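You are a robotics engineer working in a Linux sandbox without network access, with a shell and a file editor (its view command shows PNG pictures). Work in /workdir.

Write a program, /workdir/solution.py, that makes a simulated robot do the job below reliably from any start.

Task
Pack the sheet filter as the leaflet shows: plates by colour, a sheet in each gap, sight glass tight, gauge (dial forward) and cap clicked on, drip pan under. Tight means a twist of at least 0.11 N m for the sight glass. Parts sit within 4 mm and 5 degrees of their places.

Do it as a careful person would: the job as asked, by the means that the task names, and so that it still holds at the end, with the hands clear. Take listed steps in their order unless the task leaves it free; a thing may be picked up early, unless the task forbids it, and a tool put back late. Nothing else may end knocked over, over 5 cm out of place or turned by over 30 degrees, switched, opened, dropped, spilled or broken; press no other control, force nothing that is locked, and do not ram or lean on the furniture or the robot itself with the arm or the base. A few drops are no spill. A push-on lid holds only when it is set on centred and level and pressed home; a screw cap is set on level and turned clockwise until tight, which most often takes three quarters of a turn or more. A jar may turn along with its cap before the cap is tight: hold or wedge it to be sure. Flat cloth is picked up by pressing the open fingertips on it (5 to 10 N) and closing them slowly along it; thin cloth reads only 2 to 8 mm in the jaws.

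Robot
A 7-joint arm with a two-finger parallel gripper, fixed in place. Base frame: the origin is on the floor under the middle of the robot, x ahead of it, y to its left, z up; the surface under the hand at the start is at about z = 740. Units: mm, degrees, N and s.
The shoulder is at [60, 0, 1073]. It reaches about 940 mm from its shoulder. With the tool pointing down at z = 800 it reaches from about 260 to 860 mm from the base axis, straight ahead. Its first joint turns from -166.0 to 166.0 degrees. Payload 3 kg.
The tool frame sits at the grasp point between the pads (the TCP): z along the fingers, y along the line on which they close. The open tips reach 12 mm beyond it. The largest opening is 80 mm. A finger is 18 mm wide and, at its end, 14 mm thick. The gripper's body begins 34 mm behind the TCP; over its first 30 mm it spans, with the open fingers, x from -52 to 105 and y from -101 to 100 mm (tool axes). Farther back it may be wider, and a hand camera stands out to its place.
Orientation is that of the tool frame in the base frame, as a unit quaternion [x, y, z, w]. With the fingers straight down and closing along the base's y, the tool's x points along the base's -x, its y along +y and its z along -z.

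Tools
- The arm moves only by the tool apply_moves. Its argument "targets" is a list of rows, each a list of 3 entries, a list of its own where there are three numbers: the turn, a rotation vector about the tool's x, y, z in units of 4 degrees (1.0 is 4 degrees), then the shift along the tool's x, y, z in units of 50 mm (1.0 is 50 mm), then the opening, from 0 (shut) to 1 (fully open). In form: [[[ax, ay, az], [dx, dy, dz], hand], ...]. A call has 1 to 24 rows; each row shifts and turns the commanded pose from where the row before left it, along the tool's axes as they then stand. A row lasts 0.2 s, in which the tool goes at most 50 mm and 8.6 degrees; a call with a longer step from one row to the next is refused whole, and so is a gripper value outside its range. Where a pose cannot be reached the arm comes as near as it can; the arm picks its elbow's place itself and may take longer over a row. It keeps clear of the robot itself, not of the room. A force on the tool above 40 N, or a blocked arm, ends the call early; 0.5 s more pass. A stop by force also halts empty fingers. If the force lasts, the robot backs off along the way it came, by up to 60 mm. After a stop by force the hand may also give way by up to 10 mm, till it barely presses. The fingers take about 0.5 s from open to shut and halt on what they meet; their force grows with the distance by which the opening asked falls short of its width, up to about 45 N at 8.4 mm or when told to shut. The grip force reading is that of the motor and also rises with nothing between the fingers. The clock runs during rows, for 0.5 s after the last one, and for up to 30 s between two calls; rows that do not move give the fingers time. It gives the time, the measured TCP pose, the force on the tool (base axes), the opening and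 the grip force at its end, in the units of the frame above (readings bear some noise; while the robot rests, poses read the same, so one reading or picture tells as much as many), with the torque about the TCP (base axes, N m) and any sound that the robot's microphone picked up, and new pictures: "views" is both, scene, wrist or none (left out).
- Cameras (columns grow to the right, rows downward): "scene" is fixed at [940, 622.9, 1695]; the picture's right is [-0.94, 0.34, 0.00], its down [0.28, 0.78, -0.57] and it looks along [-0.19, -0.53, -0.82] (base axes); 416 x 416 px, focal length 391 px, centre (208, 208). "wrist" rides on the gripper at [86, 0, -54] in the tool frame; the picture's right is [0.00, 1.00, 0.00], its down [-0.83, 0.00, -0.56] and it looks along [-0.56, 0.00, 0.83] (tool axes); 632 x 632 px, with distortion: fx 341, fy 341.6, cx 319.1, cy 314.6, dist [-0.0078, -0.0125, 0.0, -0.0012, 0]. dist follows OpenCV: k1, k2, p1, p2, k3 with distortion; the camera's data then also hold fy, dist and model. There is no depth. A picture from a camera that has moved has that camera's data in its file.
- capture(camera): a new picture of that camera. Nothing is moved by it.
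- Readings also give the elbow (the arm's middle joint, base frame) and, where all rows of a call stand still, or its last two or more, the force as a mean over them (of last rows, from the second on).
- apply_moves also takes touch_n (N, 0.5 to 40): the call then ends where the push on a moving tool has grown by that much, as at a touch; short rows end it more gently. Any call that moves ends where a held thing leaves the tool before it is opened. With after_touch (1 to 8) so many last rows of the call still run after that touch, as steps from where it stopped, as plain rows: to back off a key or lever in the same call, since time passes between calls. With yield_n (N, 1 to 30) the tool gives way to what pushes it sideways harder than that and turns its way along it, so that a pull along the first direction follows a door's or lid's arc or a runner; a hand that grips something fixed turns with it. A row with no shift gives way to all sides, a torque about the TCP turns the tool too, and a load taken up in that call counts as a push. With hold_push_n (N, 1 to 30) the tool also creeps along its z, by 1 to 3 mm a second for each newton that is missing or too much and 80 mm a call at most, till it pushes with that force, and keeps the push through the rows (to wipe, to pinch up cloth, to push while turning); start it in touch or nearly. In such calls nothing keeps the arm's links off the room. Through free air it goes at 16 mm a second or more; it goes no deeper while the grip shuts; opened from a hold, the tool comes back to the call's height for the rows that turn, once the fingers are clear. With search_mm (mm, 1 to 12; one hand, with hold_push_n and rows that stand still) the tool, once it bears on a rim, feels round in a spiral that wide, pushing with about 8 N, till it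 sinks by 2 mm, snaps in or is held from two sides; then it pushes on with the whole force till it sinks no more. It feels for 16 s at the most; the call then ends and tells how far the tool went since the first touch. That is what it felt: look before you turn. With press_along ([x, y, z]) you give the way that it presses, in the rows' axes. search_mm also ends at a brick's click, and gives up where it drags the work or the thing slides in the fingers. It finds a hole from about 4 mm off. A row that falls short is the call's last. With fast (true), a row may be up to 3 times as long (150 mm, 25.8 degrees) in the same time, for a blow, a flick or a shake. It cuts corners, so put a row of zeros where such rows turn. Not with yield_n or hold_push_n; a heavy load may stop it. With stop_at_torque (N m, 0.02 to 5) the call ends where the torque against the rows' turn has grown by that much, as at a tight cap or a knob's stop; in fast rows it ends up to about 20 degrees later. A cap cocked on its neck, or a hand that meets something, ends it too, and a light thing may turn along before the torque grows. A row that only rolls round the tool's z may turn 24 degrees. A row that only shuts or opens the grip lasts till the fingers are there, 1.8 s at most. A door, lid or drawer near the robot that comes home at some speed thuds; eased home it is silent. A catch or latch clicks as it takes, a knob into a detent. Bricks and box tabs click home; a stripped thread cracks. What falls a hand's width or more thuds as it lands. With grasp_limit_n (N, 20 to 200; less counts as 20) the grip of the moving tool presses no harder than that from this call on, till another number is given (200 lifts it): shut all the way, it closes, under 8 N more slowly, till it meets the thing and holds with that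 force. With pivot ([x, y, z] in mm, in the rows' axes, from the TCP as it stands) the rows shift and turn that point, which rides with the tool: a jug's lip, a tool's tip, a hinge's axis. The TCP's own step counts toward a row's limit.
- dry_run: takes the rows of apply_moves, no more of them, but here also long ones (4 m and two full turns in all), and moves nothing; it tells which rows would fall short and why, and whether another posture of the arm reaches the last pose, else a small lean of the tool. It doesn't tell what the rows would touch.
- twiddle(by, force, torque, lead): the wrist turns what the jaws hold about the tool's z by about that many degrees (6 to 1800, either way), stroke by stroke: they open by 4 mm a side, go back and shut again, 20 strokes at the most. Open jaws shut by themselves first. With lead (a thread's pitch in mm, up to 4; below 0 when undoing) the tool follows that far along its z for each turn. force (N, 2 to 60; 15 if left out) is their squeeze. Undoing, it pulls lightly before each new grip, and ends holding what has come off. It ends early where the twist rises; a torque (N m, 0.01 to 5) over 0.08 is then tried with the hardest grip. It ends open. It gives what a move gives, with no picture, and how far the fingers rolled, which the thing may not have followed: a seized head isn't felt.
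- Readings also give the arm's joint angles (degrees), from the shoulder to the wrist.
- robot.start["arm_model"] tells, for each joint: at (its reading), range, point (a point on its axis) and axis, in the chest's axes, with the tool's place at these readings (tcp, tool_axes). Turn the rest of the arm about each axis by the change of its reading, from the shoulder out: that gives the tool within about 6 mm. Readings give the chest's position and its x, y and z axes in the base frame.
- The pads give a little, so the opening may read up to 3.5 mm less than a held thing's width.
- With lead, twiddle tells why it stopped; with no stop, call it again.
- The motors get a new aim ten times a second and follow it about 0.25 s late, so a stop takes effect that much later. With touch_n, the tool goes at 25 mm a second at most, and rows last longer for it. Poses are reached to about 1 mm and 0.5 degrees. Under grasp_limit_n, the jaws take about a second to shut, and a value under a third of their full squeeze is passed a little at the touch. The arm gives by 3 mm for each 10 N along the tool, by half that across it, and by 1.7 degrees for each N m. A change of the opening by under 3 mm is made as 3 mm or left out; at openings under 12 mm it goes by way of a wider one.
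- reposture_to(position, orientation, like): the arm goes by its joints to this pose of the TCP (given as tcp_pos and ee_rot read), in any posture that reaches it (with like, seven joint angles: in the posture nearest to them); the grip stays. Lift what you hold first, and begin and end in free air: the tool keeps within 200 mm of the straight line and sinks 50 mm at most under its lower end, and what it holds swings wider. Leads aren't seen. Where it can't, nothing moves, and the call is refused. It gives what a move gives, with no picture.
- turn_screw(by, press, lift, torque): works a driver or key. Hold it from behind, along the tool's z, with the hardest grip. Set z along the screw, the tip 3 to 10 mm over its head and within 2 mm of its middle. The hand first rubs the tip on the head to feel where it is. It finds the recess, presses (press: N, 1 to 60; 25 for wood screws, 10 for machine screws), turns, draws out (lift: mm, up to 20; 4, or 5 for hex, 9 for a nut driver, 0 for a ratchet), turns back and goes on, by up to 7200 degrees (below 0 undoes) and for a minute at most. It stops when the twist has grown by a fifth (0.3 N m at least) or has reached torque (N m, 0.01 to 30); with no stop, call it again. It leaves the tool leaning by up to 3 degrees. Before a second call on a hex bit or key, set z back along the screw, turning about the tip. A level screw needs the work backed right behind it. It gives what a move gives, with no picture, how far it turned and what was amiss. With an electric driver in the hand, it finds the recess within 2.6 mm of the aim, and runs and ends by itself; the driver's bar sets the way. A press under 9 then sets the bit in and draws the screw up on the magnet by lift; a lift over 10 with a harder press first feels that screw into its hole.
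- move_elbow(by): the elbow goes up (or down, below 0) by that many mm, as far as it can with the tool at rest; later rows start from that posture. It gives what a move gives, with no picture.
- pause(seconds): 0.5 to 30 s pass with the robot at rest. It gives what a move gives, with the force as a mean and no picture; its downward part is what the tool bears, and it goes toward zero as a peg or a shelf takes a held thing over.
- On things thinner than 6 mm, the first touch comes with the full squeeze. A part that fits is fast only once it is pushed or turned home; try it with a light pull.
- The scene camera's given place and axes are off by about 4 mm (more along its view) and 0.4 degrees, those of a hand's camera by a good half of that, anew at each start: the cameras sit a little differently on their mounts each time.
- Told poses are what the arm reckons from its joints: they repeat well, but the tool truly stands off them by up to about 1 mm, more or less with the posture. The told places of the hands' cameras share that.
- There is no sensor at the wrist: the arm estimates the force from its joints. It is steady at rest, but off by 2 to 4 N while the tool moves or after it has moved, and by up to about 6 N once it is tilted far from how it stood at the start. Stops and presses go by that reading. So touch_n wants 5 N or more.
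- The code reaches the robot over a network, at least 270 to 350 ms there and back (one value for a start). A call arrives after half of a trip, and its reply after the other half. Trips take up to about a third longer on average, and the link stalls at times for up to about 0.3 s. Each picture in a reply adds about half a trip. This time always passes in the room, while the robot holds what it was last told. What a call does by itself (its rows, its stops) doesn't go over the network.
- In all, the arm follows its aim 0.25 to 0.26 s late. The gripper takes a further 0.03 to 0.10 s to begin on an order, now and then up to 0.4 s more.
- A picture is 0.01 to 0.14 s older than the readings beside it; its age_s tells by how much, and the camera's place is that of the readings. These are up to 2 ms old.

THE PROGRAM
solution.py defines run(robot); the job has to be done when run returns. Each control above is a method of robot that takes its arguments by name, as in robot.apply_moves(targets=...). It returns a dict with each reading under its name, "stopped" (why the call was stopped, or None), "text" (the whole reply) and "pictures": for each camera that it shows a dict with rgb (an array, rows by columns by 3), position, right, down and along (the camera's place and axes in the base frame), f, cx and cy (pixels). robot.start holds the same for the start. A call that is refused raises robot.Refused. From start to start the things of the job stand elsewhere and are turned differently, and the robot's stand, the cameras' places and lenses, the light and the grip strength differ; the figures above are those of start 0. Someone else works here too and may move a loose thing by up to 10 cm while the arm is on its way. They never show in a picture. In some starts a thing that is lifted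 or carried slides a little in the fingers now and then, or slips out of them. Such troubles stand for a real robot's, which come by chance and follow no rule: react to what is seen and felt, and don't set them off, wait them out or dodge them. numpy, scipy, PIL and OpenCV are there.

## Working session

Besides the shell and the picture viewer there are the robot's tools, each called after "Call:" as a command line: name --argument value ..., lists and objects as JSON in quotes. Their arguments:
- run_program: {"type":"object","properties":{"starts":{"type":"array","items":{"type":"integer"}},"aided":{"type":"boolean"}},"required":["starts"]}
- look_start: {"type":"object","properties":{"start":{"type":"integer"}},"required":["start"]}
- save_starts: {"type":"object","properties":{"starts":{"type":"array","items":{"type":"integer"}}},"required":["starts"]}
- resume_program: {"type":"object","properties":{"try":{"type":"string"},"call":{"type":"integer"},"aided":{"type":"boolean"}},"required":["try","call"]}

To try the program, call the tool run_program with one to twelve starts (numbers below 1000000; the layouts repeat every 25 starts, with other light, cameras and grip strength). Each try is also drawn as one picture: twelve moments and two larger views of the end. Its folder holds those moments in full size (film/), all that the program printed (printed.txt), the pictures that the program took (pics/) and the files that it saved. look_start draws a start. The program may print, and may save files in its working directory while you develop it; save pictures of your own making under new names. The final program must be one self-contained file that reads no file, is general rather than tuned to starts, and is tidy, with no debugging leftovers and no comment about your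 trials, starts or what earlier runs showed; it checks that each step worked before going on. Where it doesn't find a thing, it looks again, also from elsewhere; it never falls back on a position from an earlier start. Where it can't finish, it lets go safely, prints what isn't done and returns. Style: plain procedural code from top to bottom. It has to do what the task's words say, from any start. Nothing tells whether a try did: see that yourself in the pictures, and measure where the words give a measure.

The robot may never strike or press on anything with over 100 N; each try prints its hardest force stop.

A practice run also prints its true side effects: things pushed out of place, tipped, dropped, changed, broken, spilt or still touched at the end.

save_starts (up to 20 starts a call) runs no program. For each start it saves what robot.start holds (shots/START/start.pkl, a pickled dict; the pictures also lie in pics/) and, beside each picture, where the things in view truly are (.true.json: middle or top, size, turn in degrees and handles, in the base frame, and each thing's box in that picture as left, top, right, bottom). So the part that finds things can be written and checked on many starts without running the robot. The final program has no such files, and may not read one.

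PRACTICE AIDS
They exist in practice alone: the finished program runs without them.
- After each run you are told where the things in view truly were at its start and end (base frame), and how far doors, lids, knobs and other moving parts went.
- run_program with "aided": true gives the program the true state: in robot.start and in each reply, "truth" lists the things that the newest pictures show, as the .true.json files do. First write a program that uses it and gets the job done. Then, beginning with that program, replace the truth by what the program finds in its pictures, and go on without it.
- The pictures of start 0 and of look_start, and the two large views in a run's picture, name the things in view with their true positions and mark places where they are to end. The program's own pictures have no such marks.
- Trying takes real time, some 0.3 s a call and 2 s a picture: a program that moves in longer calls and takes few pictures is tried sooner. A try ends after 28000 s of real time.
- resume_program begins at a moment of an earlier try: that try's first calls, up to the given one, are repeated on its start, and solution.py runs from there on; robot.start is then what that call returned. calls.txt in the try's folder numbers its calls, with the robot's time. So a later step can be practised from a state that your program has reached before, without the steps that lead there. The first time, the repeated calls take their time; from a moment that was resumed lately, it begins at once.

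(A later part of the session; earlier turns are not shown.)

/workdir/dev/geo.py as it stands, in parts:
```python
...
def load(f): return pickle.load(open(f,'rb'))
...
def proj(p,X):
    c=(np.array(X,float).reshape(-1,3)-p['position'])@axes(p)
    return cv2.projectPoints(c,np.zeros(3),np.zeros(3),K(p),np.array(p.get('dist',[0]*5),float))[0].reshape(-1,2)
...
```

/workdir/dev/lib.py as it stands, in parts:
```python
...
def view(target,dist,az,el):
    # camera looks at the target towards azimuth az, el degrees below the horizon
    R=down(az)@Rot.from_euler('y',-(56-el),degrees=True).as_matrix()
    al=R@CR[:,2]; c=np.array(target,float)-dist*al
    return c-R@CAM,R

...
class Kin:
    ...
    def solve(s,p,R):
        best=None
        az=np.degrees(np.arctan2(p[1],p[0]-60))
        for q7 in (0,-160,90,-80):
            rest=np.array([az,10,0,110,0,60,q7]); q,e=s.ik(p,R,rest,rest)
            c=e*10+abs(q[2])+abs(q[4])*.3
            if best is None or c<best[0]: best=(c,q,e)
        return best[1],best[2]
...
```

View /workdir/view/t.png

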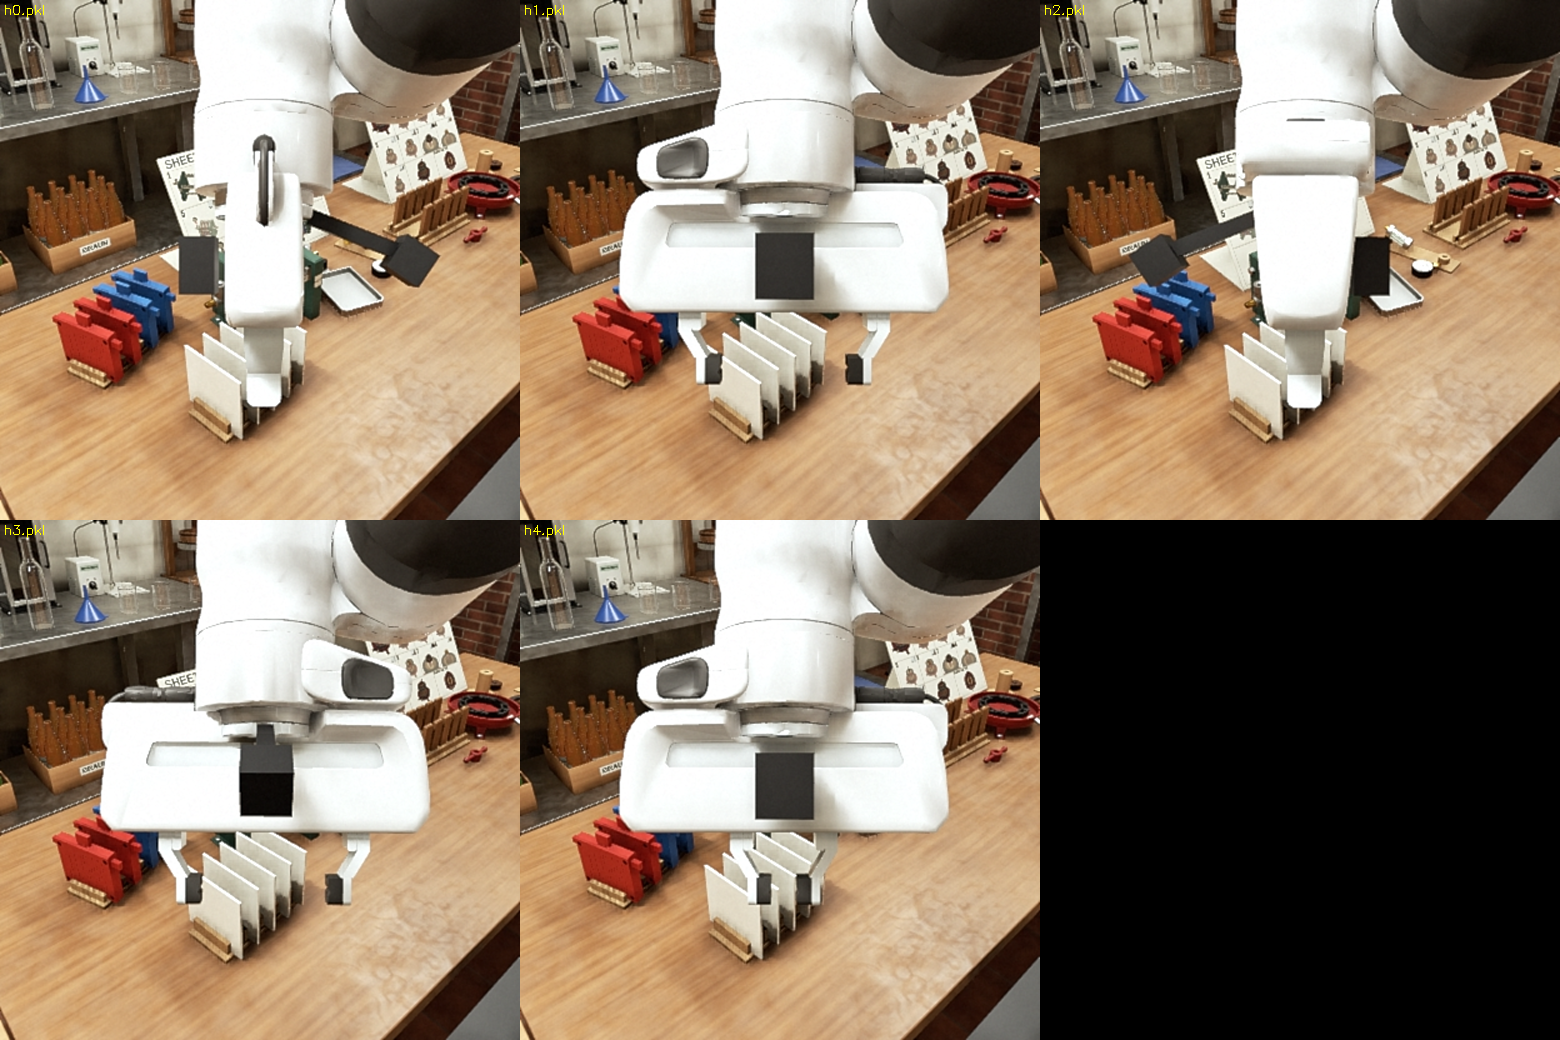

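View /workdir/view/u.png

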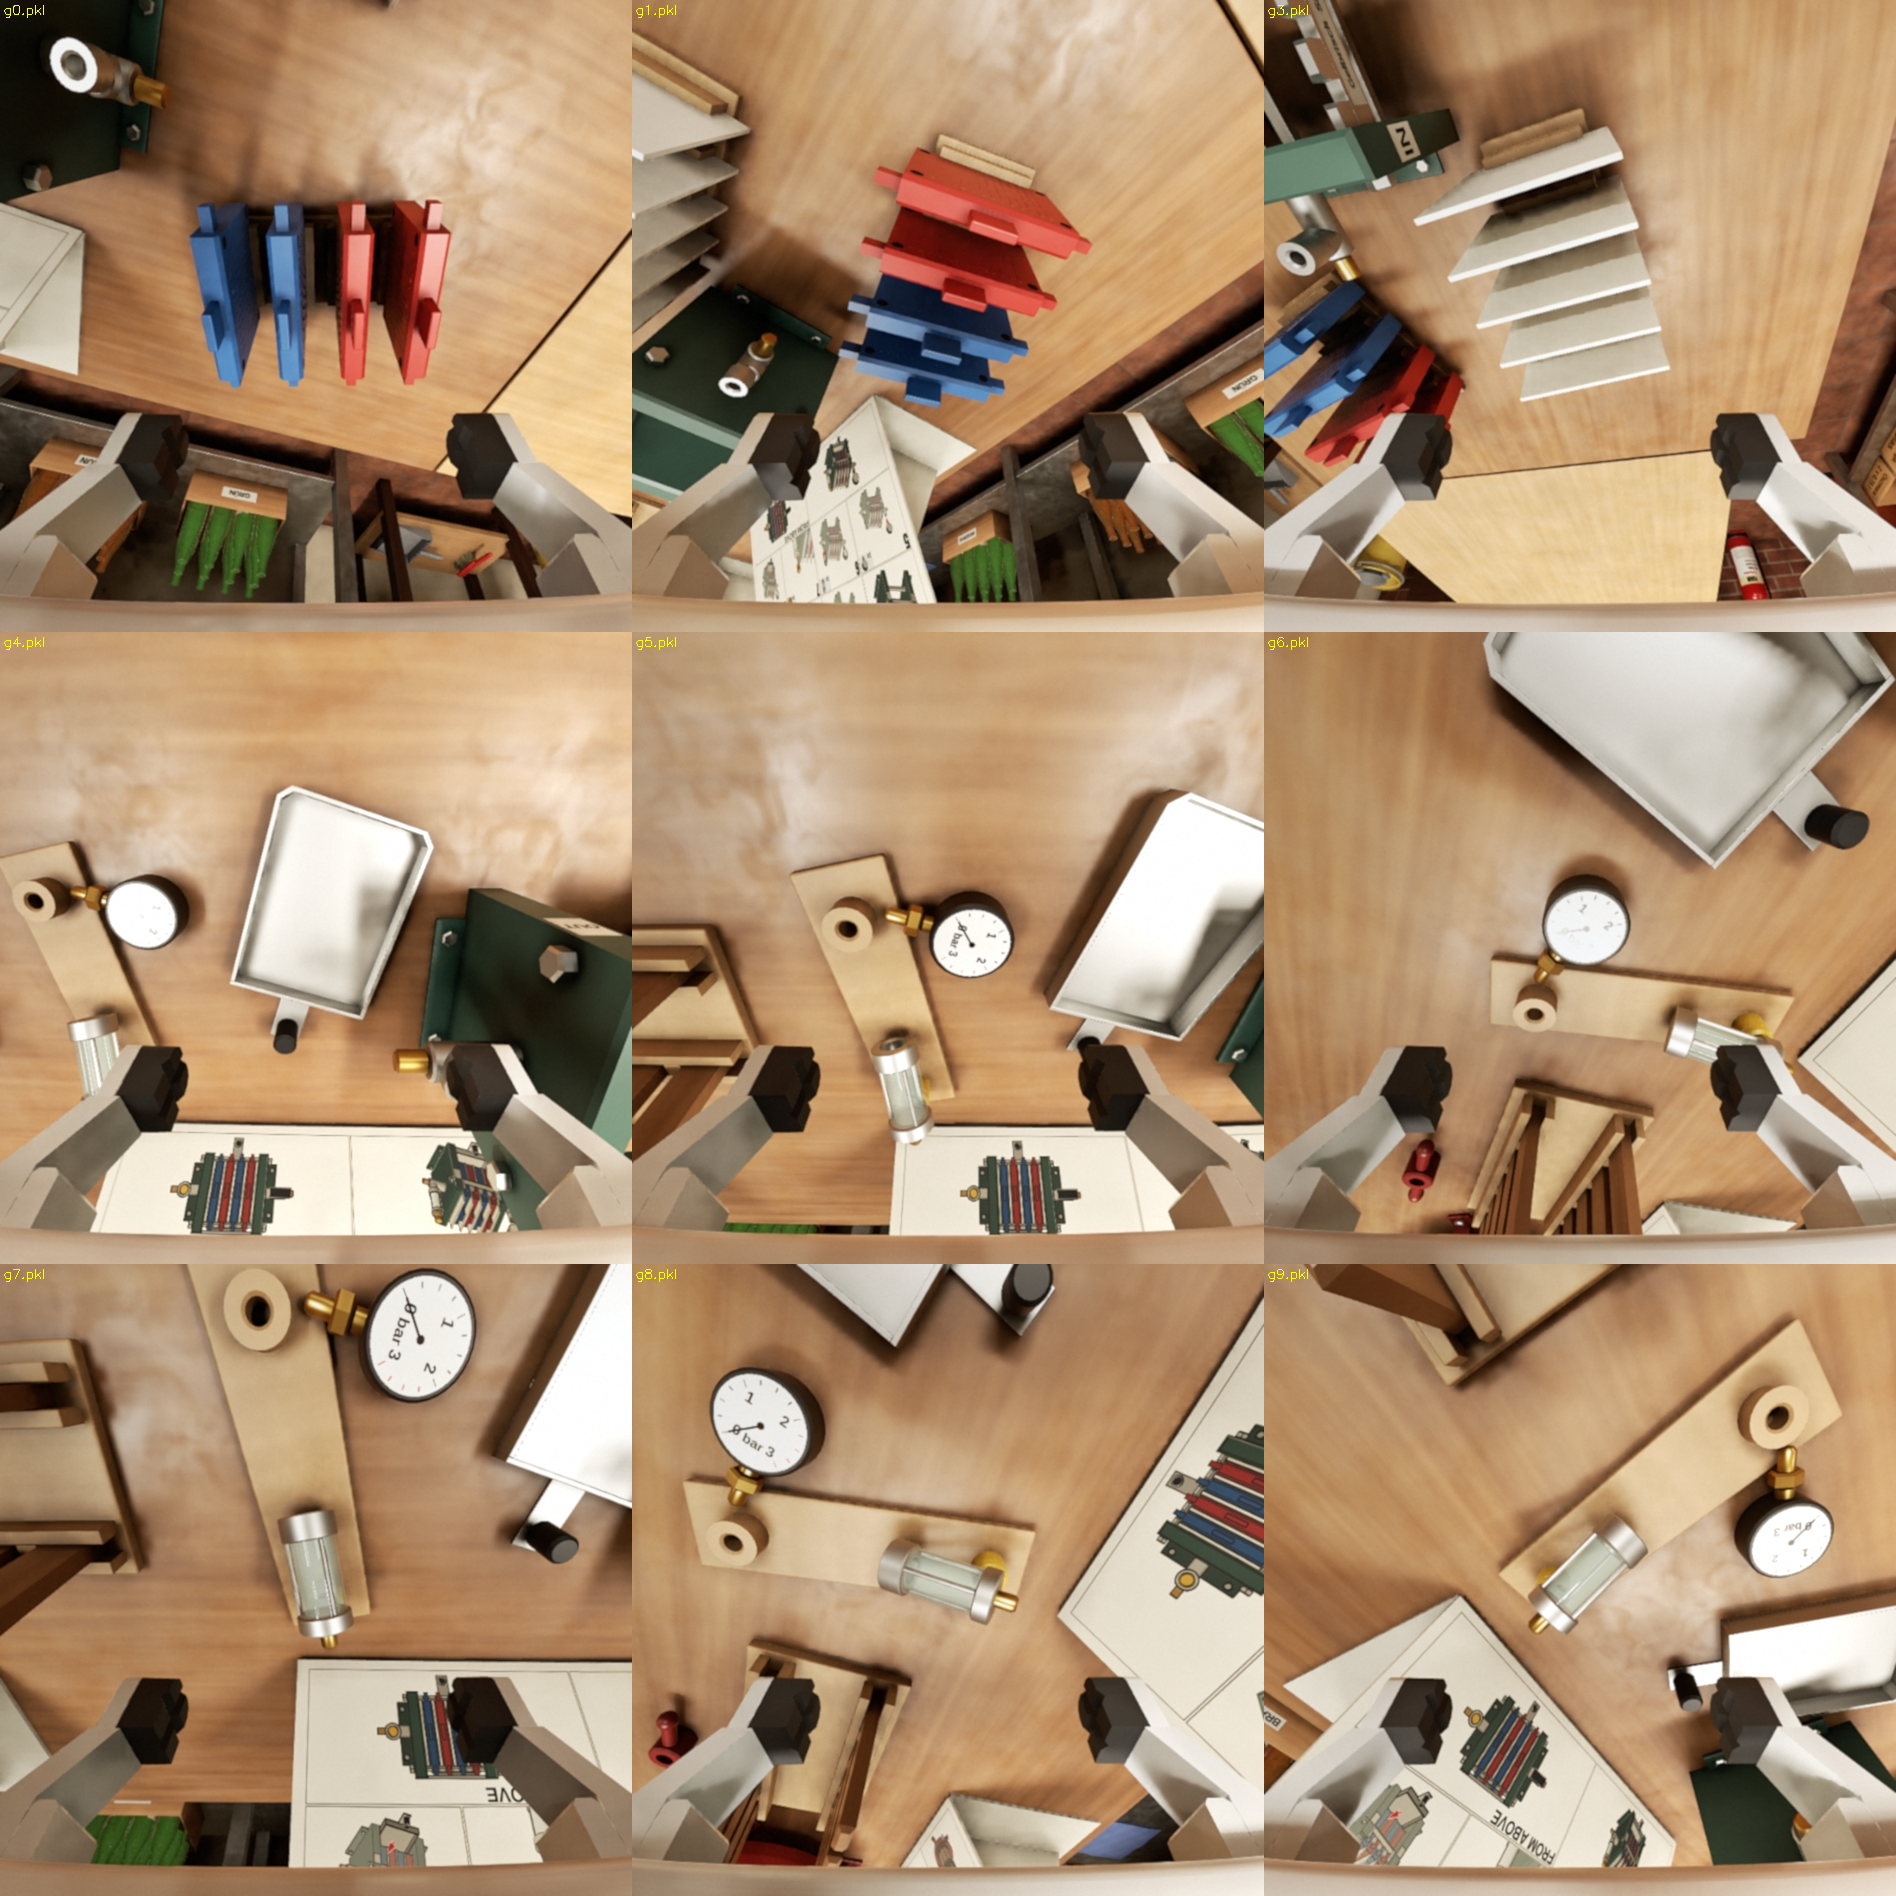

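```bash
cd /workdir; cat > dev/vis.py <<'EOF'
import numpy as np, cv2
from scipy.spatial import ConvexHull
from scipy.spatial.transform import Rotation

X, Y, Z = np.eye(3)

def unit(v):
    v = np.asarray(v, float)
    return v / np.linalg.norm(v, axis=-1, keepdims=True)

def turn(axis, degrees):
    return Rotation.from_rotvec(unit(axis) * degrees, degrees=True).as_matrix()

def pose(position=(0, 0, 0), axes=np.eye(3)):
    T = np.eye(4)
    T[:3, :3], T[:3, 3] = axes, position
    return T

def flat(x, y, z, yaw):
    return pose((x, y, z), turn(Z, yaw))

def inverse(T):
    return pose(-T[:3, :3].T @ T[:3, 3], T[:3, :3].T)

def carry(T, points):
    return np.asarray(points, float) @ T[:3, :3].T + T[:3, 3]

def yaw_of(T):
    return np.degrees(np.arctan2(T[1, 0], T[0, 0]))

def box(x0, x1, y0, y1, z0, z1):
    return np.array([(x, y, z) for x in (x0, x1) for y in (y0, y1) for z in (z0, z1)], float)

def rod(radius, start, end, sides=32):
    along = unit(np.subtract(end, start))
    a = unit(np.cross(along, X if abs(along[0]) < 0.9 else Y))
    t = np.linspace(0, 2 * np.pi, sides, endpoint=False)[:, None]
    ring = radius * (np.cos(t) * a + np.sin(t) * np.cross(along, a))
    return np.vstack([ring + start, ring + end])

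def model(solids, spacing=4.0):
    hulls, edges = [], []
    for k, corners in enumerate(solids):
        hull = ConvexHull(corners)
        hulls.append(np.unique(hull.equations.round(5), axis=0))
        for f, neighbours in enumerate(hull.neighbors):
            for i, g in enumerate(neighbours):
                n1, n2 = hull.equations[f, :3], hull.equations[g, :3]
                if g > f and n1 @ n2 < 0.9999:
                    a, b = corners[np.delete(hull.simplices[f], i)]
                    count = max(1, int(np.linalg.norm(b - a) / spacing))
                    for t in (np.arange(count) + 0.5) / count:
                        edges.append([*(a + t * (b - a)), *unit(b - a), *n1, *n2, k])
    e = np.array(edges)
    return dict(solids=solids, hulls=hulls, at=e[:, :3], along=e[:, 3:6], n1=e[:, 6:9], n2=e[:, 9:12], own=e[:,12].astype(int))

def hidden(shape, T, points, eye, margin=0.3):
    back = inverse(T)
    points, eye = carry(back, points), carry(back, eye)
    out = np.zeros(len(points), bool)
    for planes in shape["hulls"]:
        here = points @ planes[:, :3].T + planes[:, 3] + margin
        there = planes[:, :3] @ eye + planes[:, 3] + margin
        with np.errstate(divide="ignore", invalid="ignore"):
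            t = here / (here - there)
        enter = np.where(here > there, t, 0).max(1)
        leave = np.where(here < there, t, 1).min(1)
        out |= np.maximum(enter, 0) < np.minimum(leave, 1)
    return out

def project(view, points):
    c = carry(inverse(view["eye"]), points)
    depth = np.maximum(c[..., 2], 1.0)
    x, y = np.clip(c[..., 0] / depth, -1.5, 1.5), np.clip(c[..., 1] / depth, -1.5, 1.5)
    k1, k2, p1, p2, k3 = view["dist"]
    r = x * x + y * y
    s = 1 + r * (k1 + r * (k2 + r * k3))
    u = x * s + 2 * p1 * x * y + p2 * (r + 2 * x * x)
    v = y * s + p1 * (r + 2 * y * y) + 2 * p2 * x * y
    return np.stack([u, v], -1) * view["f"] + view["centre"]

def sample(image, uv):
    m = uv.reshape(len(uv), -1, 2).astype(np.float32)
    out = cv2.remap(image, m, None, cv2.INTER_LINEAR, borderMode=cv2.BORDER_REPLICATE)
    return out.reshape(uv.shape[:-1] + image.shape[2:])

def mkview(p, fix=np.eye(4)):
    told = pose(p['position'], Rotation.from_matrix(np.array([p['right'], p['down'], p['along']], float).T).as_matrix())
    return dict(told=told, eye=told @ fix, f=np.array([p['f'], p.get('fy', p['f'])]), centre=np.array([p['cx'], p['cy']])+OFF, dist=p.get('dist', [0]*5),
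                image=cv2.GaussianBlur(p['rgb'].astype(np.float32), (0, 0), 0.6), rgb=p['rgb'], size=p['rgb'].shape[0], wrist='dist' in p)
OFF=0.0
def fingers(w):
    s=[]
    for k in (1,-1):
        s+=[box(-11,11,k*(w/2-2),k*(w/2+16),-11,14), np.vstack([box(-11,11,k*(w/2+5),k*(w/2+17),-9,-8),box(-13,13,k*(w/2+12),k*(w/2+28),-26,-25)]), box(-13,13,k*(w/2+6),k*(w/2+28),-40,-23)]
    return model(s+[box(-24,24,-104,104,-110,-32)],50)
MOUNT=pose((85.7,0,-54.6),np.array([[0,1,0],[-.8271,0,-.562],[-.562,0,.8271]]).T)
OPEN=fingers(80)
def outline(view, shape, T, others=()):
    eye = view["eye"][:3, 3]
    sight = unit(carry(inverse(T), eye) - shape["at"])
    f1, f2 = (sight * shape["n1"]).sum(1), (sight * shape["n2"]).sum(1)
    sharp = (shape["n1"] * shape["n2"]).sum(1) < 0.9
    pick = np.flatnonzero((f1 * f2 < 0) | (sharp & (np.minimum(f1, f2) > 0.12)))
    points = carry(T, shape["at"][pick])
    uv = project(view, points)
    keep = ((uv > 6) & (uv < view["size"] - 7)).all(1)
    for other, at in [(shape, T), *others] + ([(OPEN, view['told']@inverse(MOUNT))] if view['wrist'] else []):
        keep &= ~hidden(other, at, points, eye)
    return pick[keep]

def find_edges(view, points, along, reach):
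    uv = project(view, points)
    tangent = project(view, points + along) - uv
    tangent /= np.linalg.norm(tangent, axis=1, keepdims=True) + 1e-9
    normal = tangent[:, ::-1] * (1, -1)
    steps = np.arange(-reach - 1, reach + 1.01, 0.5)
    line = uv[:, None] + steps[:, None] * normal[:, None]
    profile = sum(sample(view["image"], line + s * tangent[:, None]) for s in (-1.5, 0, 1.5)) / 3
    slope = np.linalg.norm(profile[:, 2:] - profile[:, :-2], axis=2)
    left, mid, right = slope[:, :-2], slope[:, 1:-1], slope[:, 2:]
    steps = steps[2:-2]
    merit = np.where((mid >= left) & (mid > right), np.sqrt(mid) * np.exp(-(steps / reach) ** 2), 0)
    rows, best = np.arange(len(uv)), merit.argmax(1)
    a, b, c = left[rows, best], mid[rows, best], right[rows, best]
    offset = steps[best] + 0.25 * np.clip((a - c) / np.minimum(a - 2 * b + c, -1e-6), -2, 2)
    weight = np.where(merit[rows, best] > 0, np.clip((b - 3) / 12, 0, 1), 0)
    gradient = np.stack([((project(view, points + 0.1 * e) - uv) * normal).sum(1) * 10 for e in np.eye(3)], 1)
    return offset, weight, gradient

def fit(views, shape, T, free=(1,1,0,0,0,1), cal=False, reaches=(8,6,4,3,2,2,2), others=(), fix=None):
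    fix=np.eye(4) if fix is None else fix
    for reach in reaches:
        J,r,w=[],[],[]
        for v in views:
            if v['wrist']: v['eye']=v['told']@fix
            k=outline(v,shape,T,others)
            if not len(k): continue
            P=carry(T,shape['at'][k]); o,ww,g=find_edges(v,P,shape['along'][k]@T[:3,:3].T,reach)
            Rc=v['eye'][:3,:3]
            J.append(np.hstack([g,np.cross(P-T[:3,3],g),-g@Rc,-np.cross(P-v['eye'][:3,3],g)@Rc]));r.append(o);w.append(ww)
        J,r,w=np.vstack(J),np.hstack(r),np.hstack(w)
        m=np.r_[free,[cal]*6].astype(bool); d=np.zeros(12)
        for _ in range(5):
            e=r-J@d; W=w/(1+(e/(reach*.25))**2)
            d[m]=np.linalg.solve((J[:,m].T*W)@J[:,m]+1e-3*np.eye(m.sum()),(J[:,m].T*W)@r)
        T=pose(T[:3,3]+d[:3],Rotation.from_rotvec(d[3:6]).as_matrix()@T[:3,:3]); fix=fix@pose(d[6:9],Rotation.from_rotvec(d[9:]).as_matrix())
    for v in views:
        if v['wrist']: v['eye']=v['told']@fix
    e=r-J@d
    return T,fix,dict(n=len(r),good=round(float((w*(abs(e)<1)).mean()),2),med=round(float(np.median(abs(e[w>.5]))),3))

def draw(v,items,s=1,crop=None,others=()):
    im=cv2.resize(np.ascontiguousarray(v['rgb'][:,:,::-1]),None,fx=s,fy=s,interpolation=cv2.INTER_CUBIC); al=[]
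    for shape,T in items:
        k=outline(v,shape,T,[i for i in items if i[0] is not shape or i[1] is not T])
        uv=project(v,carry(T,shape['at'][k])); al.append(uv)
        for u in (uv+.5)*s-.5: cv2.circle(im,tuple((u*16).astype(int)),12 if s>1.5 else 6,(0,255,0),-1,cv2.LINE_AA,4)
    return im
def orth(v,T,o,ex,ey,w,h,res):
    g=np.stack(np.meshgrid(np.arange(w)*res,np.arange(h)*res),-1)
    P=carry(T,np.array(o,float)+g[...,:1]*np.array(ex,float)+g[...,1:]*np.array(ey,float))
    m=project(v,P).astype(np.float32)
    return cv2.remap(v['rgb'],m,None,cv2.INTER_CUBIC)[:,:,::-1].copy()
def edge_report(views,shape,T,others=(),reach=3):
    # per straight edge: perpendicular offset in the model's axes
    D={}
    for v in views:
        k=outline(v,shape,T,others)
        if not len(k): continue
        o,w,g=find_edges(v,carry(T,shape['at'][k]),shape['along'][k]@T[:3,:3].T,reach); g=g@T[:3,:3]
        for i,kk in enumerate(k):
            a=shape['along'][kk]; p=shape['at'][kk]; key=(shape['own'][kk],tuple(np.round(abs(a),1)),tuple(np.round(p-a*(a@p),1)))
            D.setdefault(key,[]).append([*g[i],o[i],w[i]])
    for key,L in sorted(D.items()):
        L=np.array(L)
        if L[:,4].sum()<8: continue
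        d=np.zeros(3)
        for _ in range(8):
            W=L[:,4]/(1+((L[:,3]-L[:,:3]@d)/.6)**2); d=np.linalg.solve((L[:,:3].T*W)@L[:,:3]+.5*np.eye(3),(L[:,:3].T*W)@L[:,3])
        print(key[0],np.array(key[1]),np.array(key[2]),'->',np.round(np.array(key[2])+d,1),'n',int(W.sum()))
EOF
cd dev; python3 -c "
import vis
from vis import *
from geo import load
np.set_printoptions(suppress=True,precision=2)
for off in (0,-.5):
  vis.OFF=off
  V=[mkview(load(f'../runs/005_start2/f{i}.pkl')) for i in range(11)]
  F=model([box(-80,-56,-80,80,0,140),box(56,80,-80,80,0,140)])
  T,fix,q=fit(V,F,flat(661.5,68,740,-90),cal=True,free=(1,1,1,0,0,1),reaches=(8,6,4,3,2,2,2,2))
  print(T[:3,3],yaw_of(T),fix[:3,3],Rotation.from_matrix(fix[:3,:3]).as_rotvec(degrees=True),q)
edge_report(V,F,T)
for v in V[:3]: print(inverse(pose(load('../runs/005_start2/f0.pkl')['tcp'],load('../runs/005_start2/f0.pkl')['Rt']))@v['told']); break
ims=[orth(V[1],T,(-70,88,z),(1,0,0),(0,-1,0),1120,240,.125) for z in (125,)]+[orth(V[2],T,(-70,-72,145),(1,0,0),(0,0,-1),1120,400,.125),orth(V[0],T,(-70,64,145),(1,0,0),(0,0,-1),1120,400,.125)]
im=np.vstack(ims)
for x in range(0,1120,80): cv2.line(im,(x,230),(x,250),(0,255,255)); cv2.putText(im,str(int(x/8-70)),(x,265),0,.45,(0,255,255))
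cv2.imwrite('../view/t.png',im)
"

```

```text
[661.43  65.61 740.61] -90.01232336416015 [-1.44 -2.65 -0.23] [-0.35 -0.1  -0.15] {'n': 3868, 'good': 0.52, 'med': 0.552}
[661.4   65.64 740.54] -89.9311156765074 [-2.2  -2.93 -0.1 ] [-0.32 -0.03 -0.19] {'n': 3870, 'good': 0.5, 'med': 0.501}
0 [0. 0. 1.] [-80. -80.   0.] -> [-79.9 -80.1  -0. ] n 113
0 [0. 0. 1.] [-80.  80.   0.] -> [-78.8  80.5   0. ] n 100
0 [0. 0. 1.] [-56. -80.   0.] -> [-55.7 -80.2  -0. ] n 82
0 [0. 0. 1.] [-56.  80.   0.] -> [-55.9  80.1   0. ] n 106
0 [0. 1. 0.] [-80.   0.   0.] -> [-78.5   0.   -1.5] n 41
0 [0. 1. 0.] [-80.   0. 140.] -> [-79.5   0.  141.5] n 70
0 [0. 1. 0.] [-56.   0.   0.] -> [-55.1   0.    0.4] n 55
0 [0. 1. 0.] [-56.   0. 140.] -> [-55.3   0.  140. ] n 190
0 [1. 0. 0.] [  0. -80.   0.] -> [ -0.  -80.3  -0.1] n 11
0 [1. 0. 0.] [  0. -80. 140.] -> [ -0.  -80.8 140. ] n 30
0 [1. 0. 0.] [  0.  80. 140.] -> [  0.   80.1 140. ] n 36
1 [0. 0. 1.] [ 56. -80.   0.] -> [ 55.8 -80.   -0. ] n 92
1 [0. 0. 1.] [56. 80.  0.] -> [55.9 80.1 -0. ] n 145
1 [0. 0. 1.] [ 80. -80.   0.] -> [ 79.5 -80.3   0. ] n 135
1 [0. 0. 1.] [80. 80.  0.] -> [78.8 80.8  0. ] n 121
1 [0. 1. 0.] [56.  0.  0.] -> [55.5  0.  -0.2] n 72
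1 [0. 1. 0.] [ 56.   0. 140.] -> [ 55.6  -0.  140.2] n 179
1 [0. 1. 0.] [80.  0.  0.] -> [79.9 -0.   0.4] n 32
1 [0. 1. 0.] [ 80.   0. 140.] -> [ 80.    0.  140.5] n 145
1 [1. 0. 0.] [  0. -80.   0.] -> [  0.  -80.2   0.2] n 11
1 [1. 0. 0.] [  0. -80. 140.] -> [ -0.  -80.6 139.9] n 34
1 [1. 0. 0.] [  0.  80. 140.] -> [ -0.   80.7 139.3] n 41
[[ -0.    -0.83  -0.56  86.  ]
 [  1.    -0.     0.     0.  ]
 [ -0.    -0.56   0.83 -54.7 ]
 [  0.     0.     0.     1.  ]]
```

View /workdir/view/t.png

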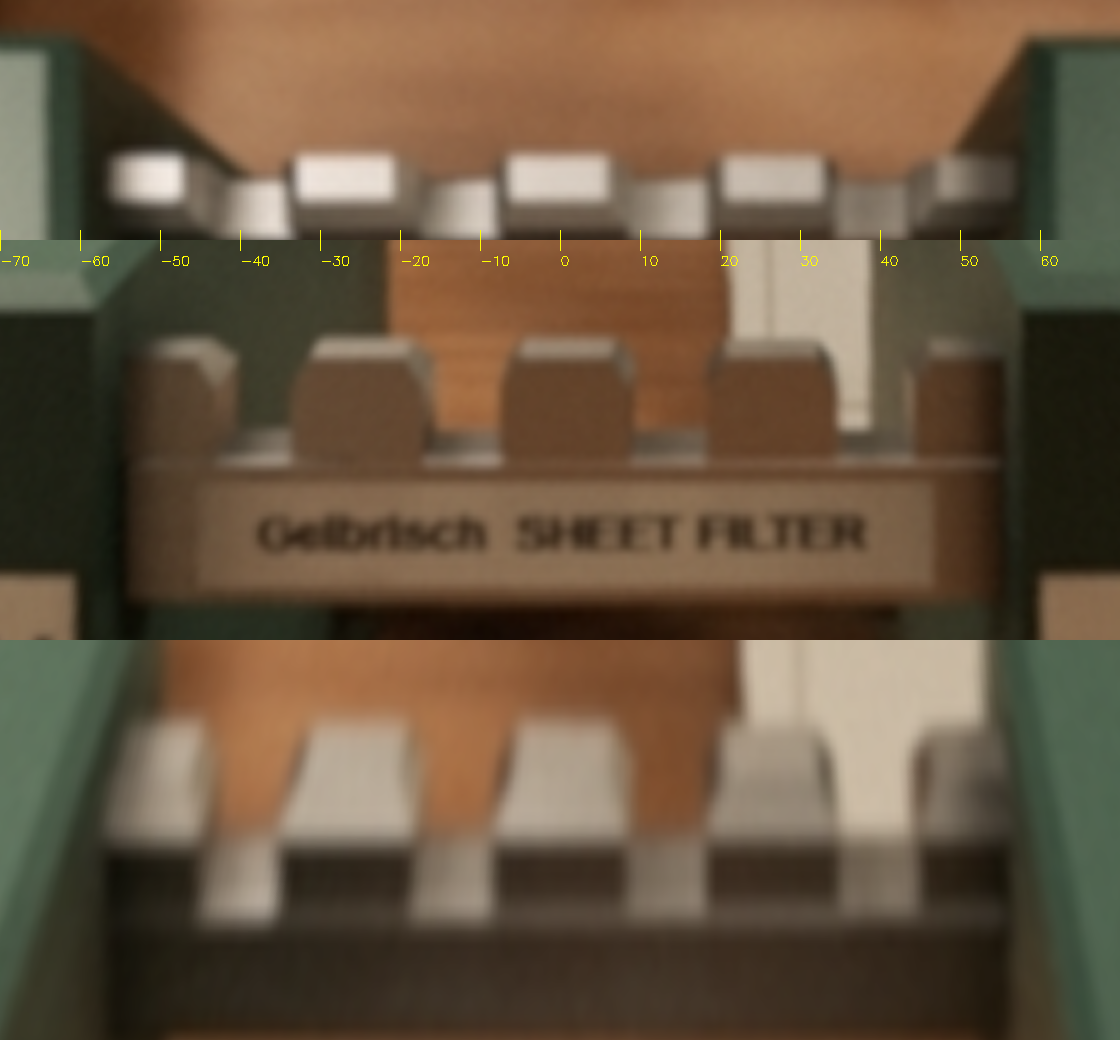

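```bash
cd /workdir/dev; cat > m1.py <<'EOF'
import vis
from vis import *
from geo import load
np.set_printoptions(suppress=True,precision=2)
vis.OFF=-.5
V=[mkview(load(f'../runs/005_start2/f{i}.pkl')) for i in range(11)]
S=[]
for s in (-1,1):
    S.append(np.vstack([box(s*55,s*80,-80,80,0,134),box(s*58,s*80,-80,80,139,140)]))
for s in (-1,1):
    S+=[box(-55,55,s*62,s*72,100,117),box(-55,55,s*35-4,s*35+4,32,40)]
    S+=[box(s*80,s*104,-50,50,0,5)]
    S+=[rod(11,(s*80,0,95),(s*118,0,95)),rod(6,(s*118,0,95),(s*140,0,95))]
S+=[rod(13,(-112,0,80),(-112,0,128)),rod(13,(112,0,80),(112,0,108)),rod(8,(112,0,108),(112,0,120))]
F=model(S)
T,fix,q=fit(V,F,flat(661.5,65.6,740,-90),cal=True,free=(1,1,0,0,0,1),reaches=(8,6,4,3,2,2,2,2))
print(T[:3,3],yaw_of(T),fix[:3,3],Rotation.from_matrix(fix[:3,:3]).as_rotvec(degrees=True),q)
def lab(im,x0,y0,res,sy=-1):
    for x in range(0,im.shape[1],int(10/res)): cv2.line(im,(x,0),(x,6),(0,255,255)); cv2.putText(im,str(int(x0+x*res)),(x,16),0,.33,(0,255,255))
    for y in range(0,im.shape[0],int(10/res)): cv2.line(im,(0,y),(6,y),(0,255,255)); cv2.putText(im,str(int(y0+sy*y*res)),(7,y+4),0,.33,(0,255,255))
    for x in range(0,im.shape[1],int(10/res)): im[::int(10/res),x]=(0,255,255)
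    return im
if __name__=='__main__':
    a=lab(orth(V[2],T,(-150,-80,150),(1,0,0),(0,0,-1),1200,640,.25),-150,150,.25)
    b=np.hstack([lab(orth(V[3],T,(-150,0,150),(1,0,0),(0,0,-1),400,400,.2),-150,150,.2),lab(orth(V[6],T,(70,0,150),(1,0,0),(0,0,-1),400,400,.2),70,150,.2),lab(orth(V[2],T,(70,0,150),(1,0,0),(0,0,-1),400,400,.2),70,150,.2)])
    c=np.hstack([lab(orth(V[5],T,(-150,40,128),(1,0,0),(0,-1,0),400,400,.2),-150,40,.2),lab(orth(V[8],T,(70,40,120),(1,0,0),(0,-1,0),400,400,.2),70,40,.2),lab(orth(V[1],T,(-120,90,140),(1,0,0),(0,-1,0),400,400,.2),-120,90,.2)])
    cv2.imwrite('../view/t.png',np.vstack([a,b,c]))
EOF
python3 m1.py
```

```text
[659.96  65.13 740.  ] -89.77685032271415 [ 1.02 -2.88 -1.03] [-0.22 -0.57 -0.45] {'n': 8534, 'good': 0.32, 'med': 0.877}
```

View /workdir/view/t.png

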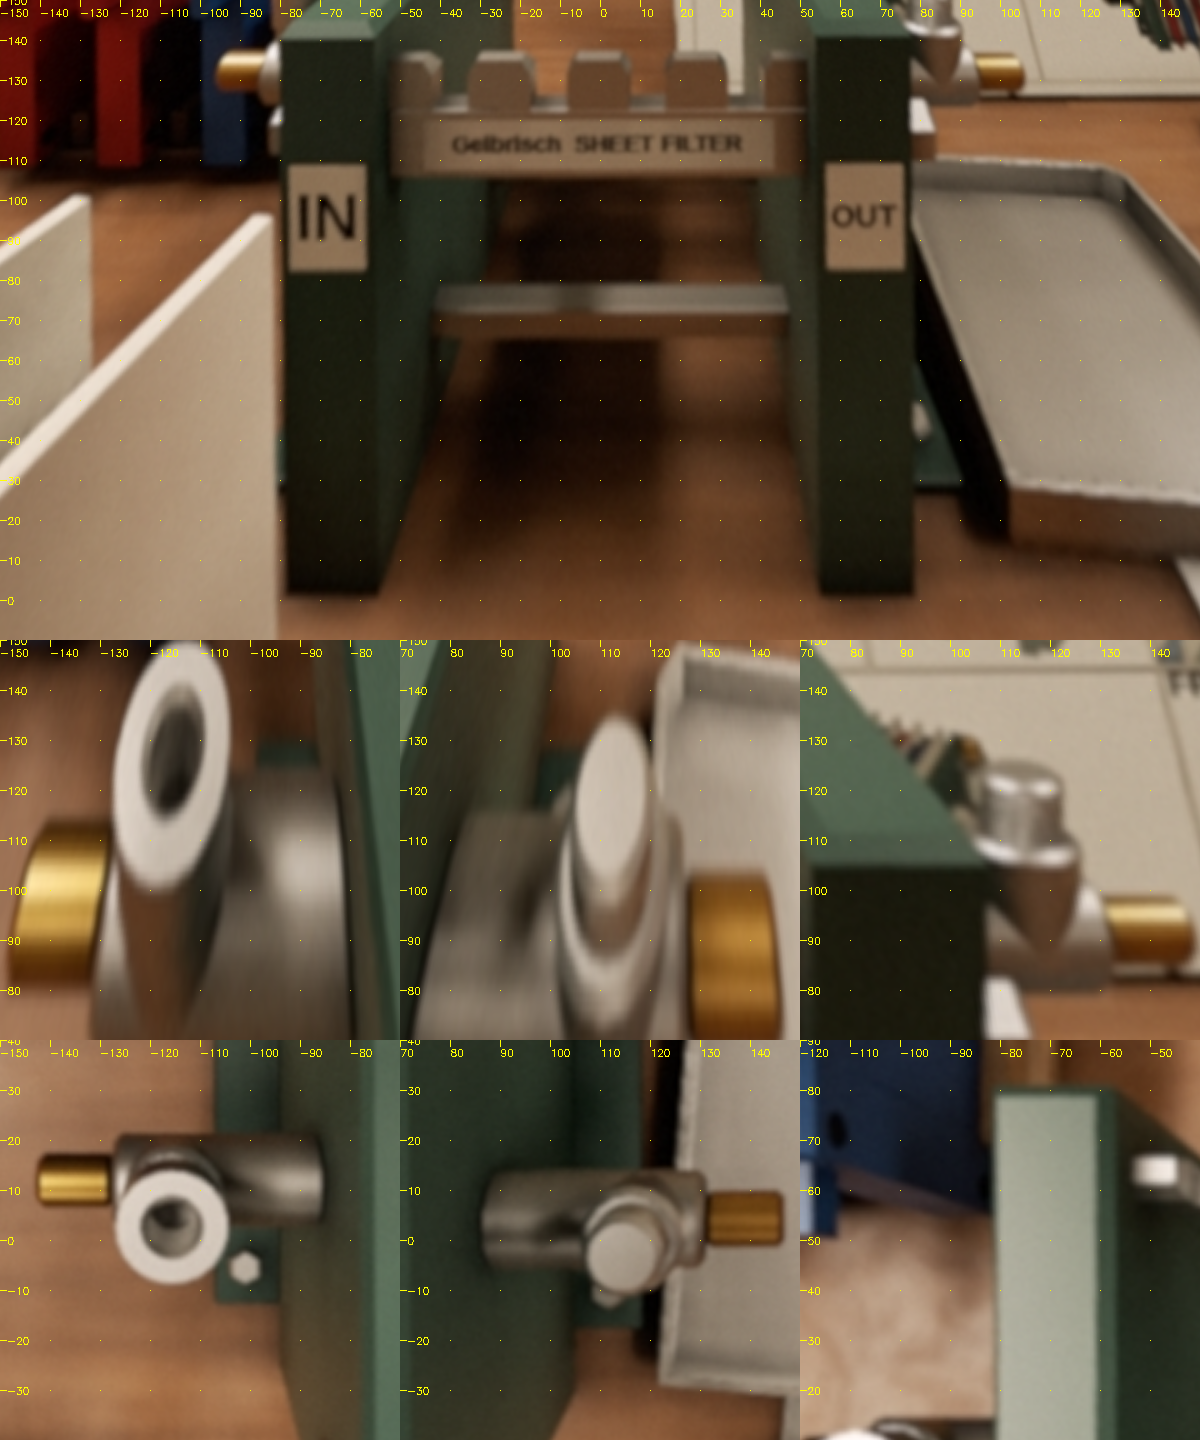

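```bash
cd /workdir/dev; cat > ba.py <<'EOF'
import vis
from vis import *
from geo import load
from scipy.optimize import least_squares
np.set_printoptions(suppress=True,precision=2)
vis.OFF=-.5
def rays(v,uv,eye,fs=1):
    n=cv2.undistortPoints(uv.reshape(-1,1,2).astype(float),np.array([[v['f'][0]*fs,0,v['centre'][0]],[0,v['f'][1]*fs,v['centre'][1]],[0,0,1]]),np.array(v['dist'],float)).reshape(-1,2)
    return unit(np.c_[n,np.ones(len(n))]@eye[:3,:3].T)
def calib(V,verbose=True,usef=False):
    sift=cv2.SIFT_create(contrastThreshold=0.012,enable_precise_upscale=True); Fe=[]
    for v in V:
        m=np.zeros((632,632),np.uint8); m[:400]=1; m[400:590,200:440]=1
        k,d=sift.detectAndCompute(cv2.cvtColor(v['rgb'],cv2.COLOR_RGB2GRAY),m); Fe.append((np.array([x.pt for x in k]),d))
    P=[]
    for i in range(len(V)):
        for j in range(i):
            if np.linalg.norm(V[i]['told'][:3,3]-V[j]['told'][:3,3])<20: continue
            mm=[a for a,b in cv2.BFMatcher().knnMatch(Fe[i][1],Fe[j][1],k=2) if a.distance<.7*b.distance]
            if len(mm)>8: P.append((i,j,Fe[i][0][[a.queryIdx for a in mm]],Fe[j][0][[a.trainIdx for a in mm]]))
    def res(x):
        fix=pose(x[:3],Rotation.from_rotvec(x[3:6],degrees=True).as_matrix()); out=[]; fs=1+x[6]*.01*usef
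        for i,j,a,b in P:
            Ei,Ej=V[i]['told']@fix,V[j]['told']@fix; ra,rb=rays(V[i],a,Ei,fs),rays(V[j],b,Ej,fs); t=unit(Ej[:3,3]-Ei[:3,3])
            na,nb=np.cross(t,ra),np.cross(t,rb); out.append((na*rb).sum(1)/np.sqrt((na**2).sum(1)+(nb**2).sum(1))*341)
        return np.hstack(out)
    x=np.zeros(7)
    for s in (3,1,.4): x=least_squares(res,x,loss='cauchy',f_scale=s).x
    r=res(x)
    if verbose: print('calib',x,len(r),np.median(abs(r)))
    return pose(x[:3],Rotation.from_rotvec(x[3:6],degrees=True).as_matrix())
if __name__=='__main__':
    import pickle
    for off in (0,-.5):
      vis.OFF=off
      V=[mkview(load(f'../runs/005_start2/f{i}.pkl')) for i in range(11)]
      calib(V,usef=True); f2=calib(V)
      V=[mkview(load(f'../runs/006_start9/g{i}.pkl')) for i in range(10)]
      calib(V,usef=True); f9=calib(V)
    pickle.dump((f2,f9),open('fix.pkl','wb'))
EOF
time python3 ba.py
```

```text
calib [-0.92 -1.86 -1.55 -0.26 -0.17 -0.15  0.69] 4232 2.1418050995497784
calib [-1.22 -1.67  0.25 -0.21 -0.12 -0.16  0.  ] 4232 2.217691715592771
calib [ 0.81  0.24 -0.15  0.09 -0.01  0.13  0.35] 1105 9.887182229235005
calib [0.76 0.64 0.13 0.14 0.01 0.13 0.  ] 1105 9.914878898097074
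calib [-1.21 -1.86 -1.07 -0.2  -0.2  -0.13  0.5 ] 4232 2.136349326701974
calib [-1.4  -1.74  0.27 -0.16 -0.17 -0.14  0.  ] 4232 2.175189435056647
calib [ 0.76  0.01 -0.03  0.12 -0.06  0.14  0.35] 1105 9.872051699167939
calib [ 0.7   0.44  0.23  0.18 -0.05  0.15  0.  ] 1105 9.900540244575037
real	0m17.257s
user	0m26.727s
sys	0m0.762s
```

```bash
cd /workdir/dev; cat > pfit.py <<'EOF'
import vis
from vis import *
from geo import load
np.set_printoptions(suppress=True,precision=2,linewidth=200)
vis.OFF=-.5
def pmodel(fn,par,spacing=3.0):
    S=fn(**par); M=model(S,spacing); idx=[]; off=0
    for k,c in enumerate(S):
        hull=ConvexHull(c)
        for f,nb in enumerate(hull.neighbors):
            for i,g in enumerate(nb):
                if g>f and hull.equations[f,:3]@hull.equations[g,:3]<.9999:
                    ia,ib=np.delete(hull.simplices[f],i); n=max(1,int(np.linalg.norm(c[ia]-c[ib])/spacing))
                    idx+=[(off+ia,off+ib,t) for t in (np.arange(n)+.5)/n]
        off+=len(c)
    idx=np.array(idx); ia,ib,t=idx[:,0].astype(int),idx[:,1].astype(int),idx[:,2:]
    C=np.vstack(S); D=[]
    for n in par:
        d=(np.vstack(fn(**{**par,n:par[n]+.01}))-C)*100; D.append(d[ia]*(1-t)+d[ib]*t)
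    M['D']=np.stack(D,-1); return M
def pfit(sets,fn,par,lock=(),reaches=(6,5,4,3,3,2,2,2,2,2),free=(1,1,0,0,0,1),cal=True,jit=0,prior=.3):
    # sets: list of dict(V,T,fix,[others])
    par=dict(par); n=len(par)
    for reach in reaches:
        M=pmodel(fn,par); nv=sum(len(s['V']) for s in sets); N=n+12*len(sets)+3*nv; J=[];r=[];w=[];iv=0
        for si,s in enumerate(sets):
            T=s['T']
            for v in s['V']:
                v['eye']=pose(v.get('jit',np.zeros(3)))@v['told']@s['fix']; k=outline(v,M,T,s.get('others',())); iv+=1
                if not len(k): continue
                P=carry(T,M['at'][k]); o,ww,g=find_edges(v,P,M['along'][k]@T[:3,:3].T,reach); Rc=v['eye'][:3,:3]
                j=np.zeros((len(k),N)); j[:,:n]=np.einsum('ni,nij->nj',g@T[:3,:3],M['D'][k])
                j[:,n+12*si:n+12*si+12]=np.hstack([g,np.cross(P-T[:3,3],g),-g@Rc,-np.cross(P-v['eye'][:3,3],g)@Rc])
                j[:,n+12*len(sets)+3*iv-3:n+12*len(sets)+3*iv]=-g
                J.append(j);r.append(o);w.append(ww)
        J,r,w=np.vstack(J),np.hstack(r),np.hstack(w)
        m=np.r_[[p not in lock for p in par],np.hstack([np.r_[s.get('free',free),[cal]*6] for s in sets]),[jit>0]*(3*nv)].astype(bool); d=np.zeros(N)
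        L=np.r_[[prior]*n,[1e-3]*12*len(sets),[jit]*3*nv]; x0=np.r_[np.zeros(n+12*len(sets)),np.hstack([v.get('jit',np.zeros(3)) for s in sets for v in s['V']])]
        for _ in range(6):
            e=r-J@d; W=w/(1+(e/(reach*.25))**2)**1.5; d[m]=np.linalg.solve((J[:,m].T*W)@J[:,m]+np.diag(L[m]),(J[:,m].T*W)@r-(L*x0)[m])
        for i,p in enumerate(par): par[p]+=d[i]
        iv=0
        for si,s in enumerate(sets):
            x=d[n+12*si:]; T=s['T']; s['T']=pose(T[:3,3]+x[:3],Rotation.from_rotvec(x[3:6]).as_matrix()@T[:3,:3]); s['fix']=s['fix']@pose(x[6:9],Rotation.from_rotvec(x[9:12]).as_matrix())
            for v in s['V']:
                v['jit']=v.get('jit',np.zeros(3))+d[n+12*len(sets)+3*iv:][:3]; iv+=1; v['eye']=pose(v['jit'])@v['told']@s['fix']
    e=r-J@d
    print({k:round(float(v),1) for k,v in par.items()}); print('good',round((w*(abs(e)<1)).mean(),2),'med',round(np.median(abs(e[w>.5])),3))
    for s in sets: print(s['T'][:3,3],Rotation.from_matrix(s['T'][:3,:3]).as_euler('xyz',degrees=True),'fix',s['fix'][:3,3],Rotation.from_matrix(s['fix'][:3,:3]).as_rotvec(degrees=True))
    return par,model(fn(**par),3)
def sheet(V,items,s,size,cols,out='../view/t.png',centre=None):
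    ims=[]
    for v in V:
        im=draw(v,items,s); c=project(v,carry(items[0][1],items[0][0]['at'].mean(0) if centre is None else centre)); c=np.clip(c*s-size/2,0,im.shape[0]-size).astype(int)
        ims.append(im[c[1]:c[1]+size,c[0]:c[0]+size])
    while len(ims)%cols: ims.append(ims[0]*0)
    cv2.imwrite(out,np.vstack([np.hstack(ims[i:i+cols]) for i in range(0,len(ims),cols)]))
EOF
cat > m2.py <<'EOF'
from pfit import *
import pickle
V=[mkview(load(f'../runs/005_start2/f{i}.pkl')) for i in range(11)]
def frame(xi,xo,w,h,xc,hc,ri,ro,rb,rt,b0,b1,bb,bt,fx,fy,ft,pr,pz,px,nr,nx,sx,sr,sh,hr,ux,ur,uh,tr,th):
    S=[np.vstack([box(s*xi,s*xo,-w,w,0,hc),box(s*xc,s*xo,-w,w,hc,h)]) for s in (-1,1)]
    for s in (-1,1):
        S+=[box(-xi,xi,s*ri,s*ro,rb,rt),box(-xi,xi,s*b0,s*b1,bb,bt),box(s*xo,s*fx,-fy,fy,0,ft),rod(pr,(s*xo,0,pz),(s*px,0,pz)),rod(nr,(s*px,0,pz),(s*nx,0,pz))]
    return S+[rod(sr,(-sx,0,pz),(-sx,0,sh)),rod(hr,(-sx,0,sh-1),(-sx,0,sh+.05)),rod(ur,(ux,0,pz),(ux,0,uh)),rod(tr,(ux,0,uh),(ux,0,th))]
par=dict(xi=55.,xo=79,w=80,h=140,xc=59,hc=134,ri=62,ro=72,rb=100,rt=116,b0=31,b1=39,bb=32,bt=40,fx=99,fy=55,ft=5,pr=11,pz=93,px=129,nr=6,nx=147,sx=114,sr=11.5,sh=128,hr=6,ux=114,ur=11,uh=107,tr=7.5,th=120)
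st=[dict(V=V,T=flat(661.4,65.6,740,-90),fix=pose((-1.8,-2.3,0),Rotation.from_rotvec([-.25,-.1,-.16],degrees=True).as_matrix()))]
par,F=pfit(st,frame,par,reaches=(5,4,4,3,3,2,2,2,2,2))
par,F=pfit(st,frame,par,reaches=(2,2,2,2),jit=300)
print(np.array([v['jit'] for v in V]).T)
pickle.dump(st,open('st2.pkl','wb'))
sheet([V[i] for i in (0,1,2,3,6,8)],[(F,st[0]['T'])],1.7,630,3)
EOF
time python3 m2.py
```

```text
{'xi': 55.3, 'xo': 79.0, 'w': 79.9, 'h': 144.4, 'xc': 58.1, 'hc': 141.1, 'ri': 61.7, 'ro': 71.1, 'rb': 100.1, 'rt': 113.0, 'b0': 32.0, 'b1': 38.0, 'bb': 29.8, 'bt': 39.9, 'fx': 101.2, 'fy': 57.6, 'ft': 5.6, 'pr': 8.8, 'pz': 91.9, 'px': 127.7, 'nr': 4.3, 'nx': 146.0, 'sx': 114.0, 'sr': 11.2, 'sh': 128.4, 'hr': 6.0, 'ux': 113.7, 'ur': 9.4, 'uh': 108.6, 'tr': 8.1, 'th': 123.3}
good 0.53 med 0.38
[661.57  65.5  740.  ] [  0.    0.  -89.9] fix [-1.53 -1.47  0.34] [-0.13 -0.14 -0.2 ]
{'xi': 55.3, 'xo': 79.1, 'w': 79.8, 'h': 144.3, 'xc': 58.2, 'hc': 141.0, 'ri': 61.7, 'ro': 71.0, 'rb': 100.0, 'rt': 112.9, 'b0': 31.9, 'b1': 37.9, 'bb': 30.1, 'bt': 40.0, 'fx': 101.2, 'fy': 57.6, 'ft': 5.5, 'pr': 8.8, 'pz': 91.8, 'px': 127.7, 'nr': 4.3, 'nx': 146.0, 'sx': 114.0, 'sr': 11.2, 'sh': 128.4, 'hr': 6.0, 'ux': 113.7, 'ur': 9.4, 'uh': 108.5, 'tr': 8.1, 'th': 123.2}
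good 0.53 med 0.356
[661.6   65.52 740.  ] [  0.     0.   -89.92] fix [-1.48 -1.47  0.41] [-0.12 -0.15 -0.19]
[[ 0.09 -0.01 -0.03  0.05 -0.06 -0.01  0.01 -0.05  0.05 -0.04  0.01]
 [ 0.03 -0.02  0.07  0.03  0.02 -0.09 -0.05 -0.03 -0.01 -0.01  0.07]
 [ 0.03  0.01 -0.02  0.04 -0.02  0.02 -0.02 -0.03 -0.02 -0.01 -0.03]]
real	0m3.992s
user	0m5.673s
sys	0m0.195s
```

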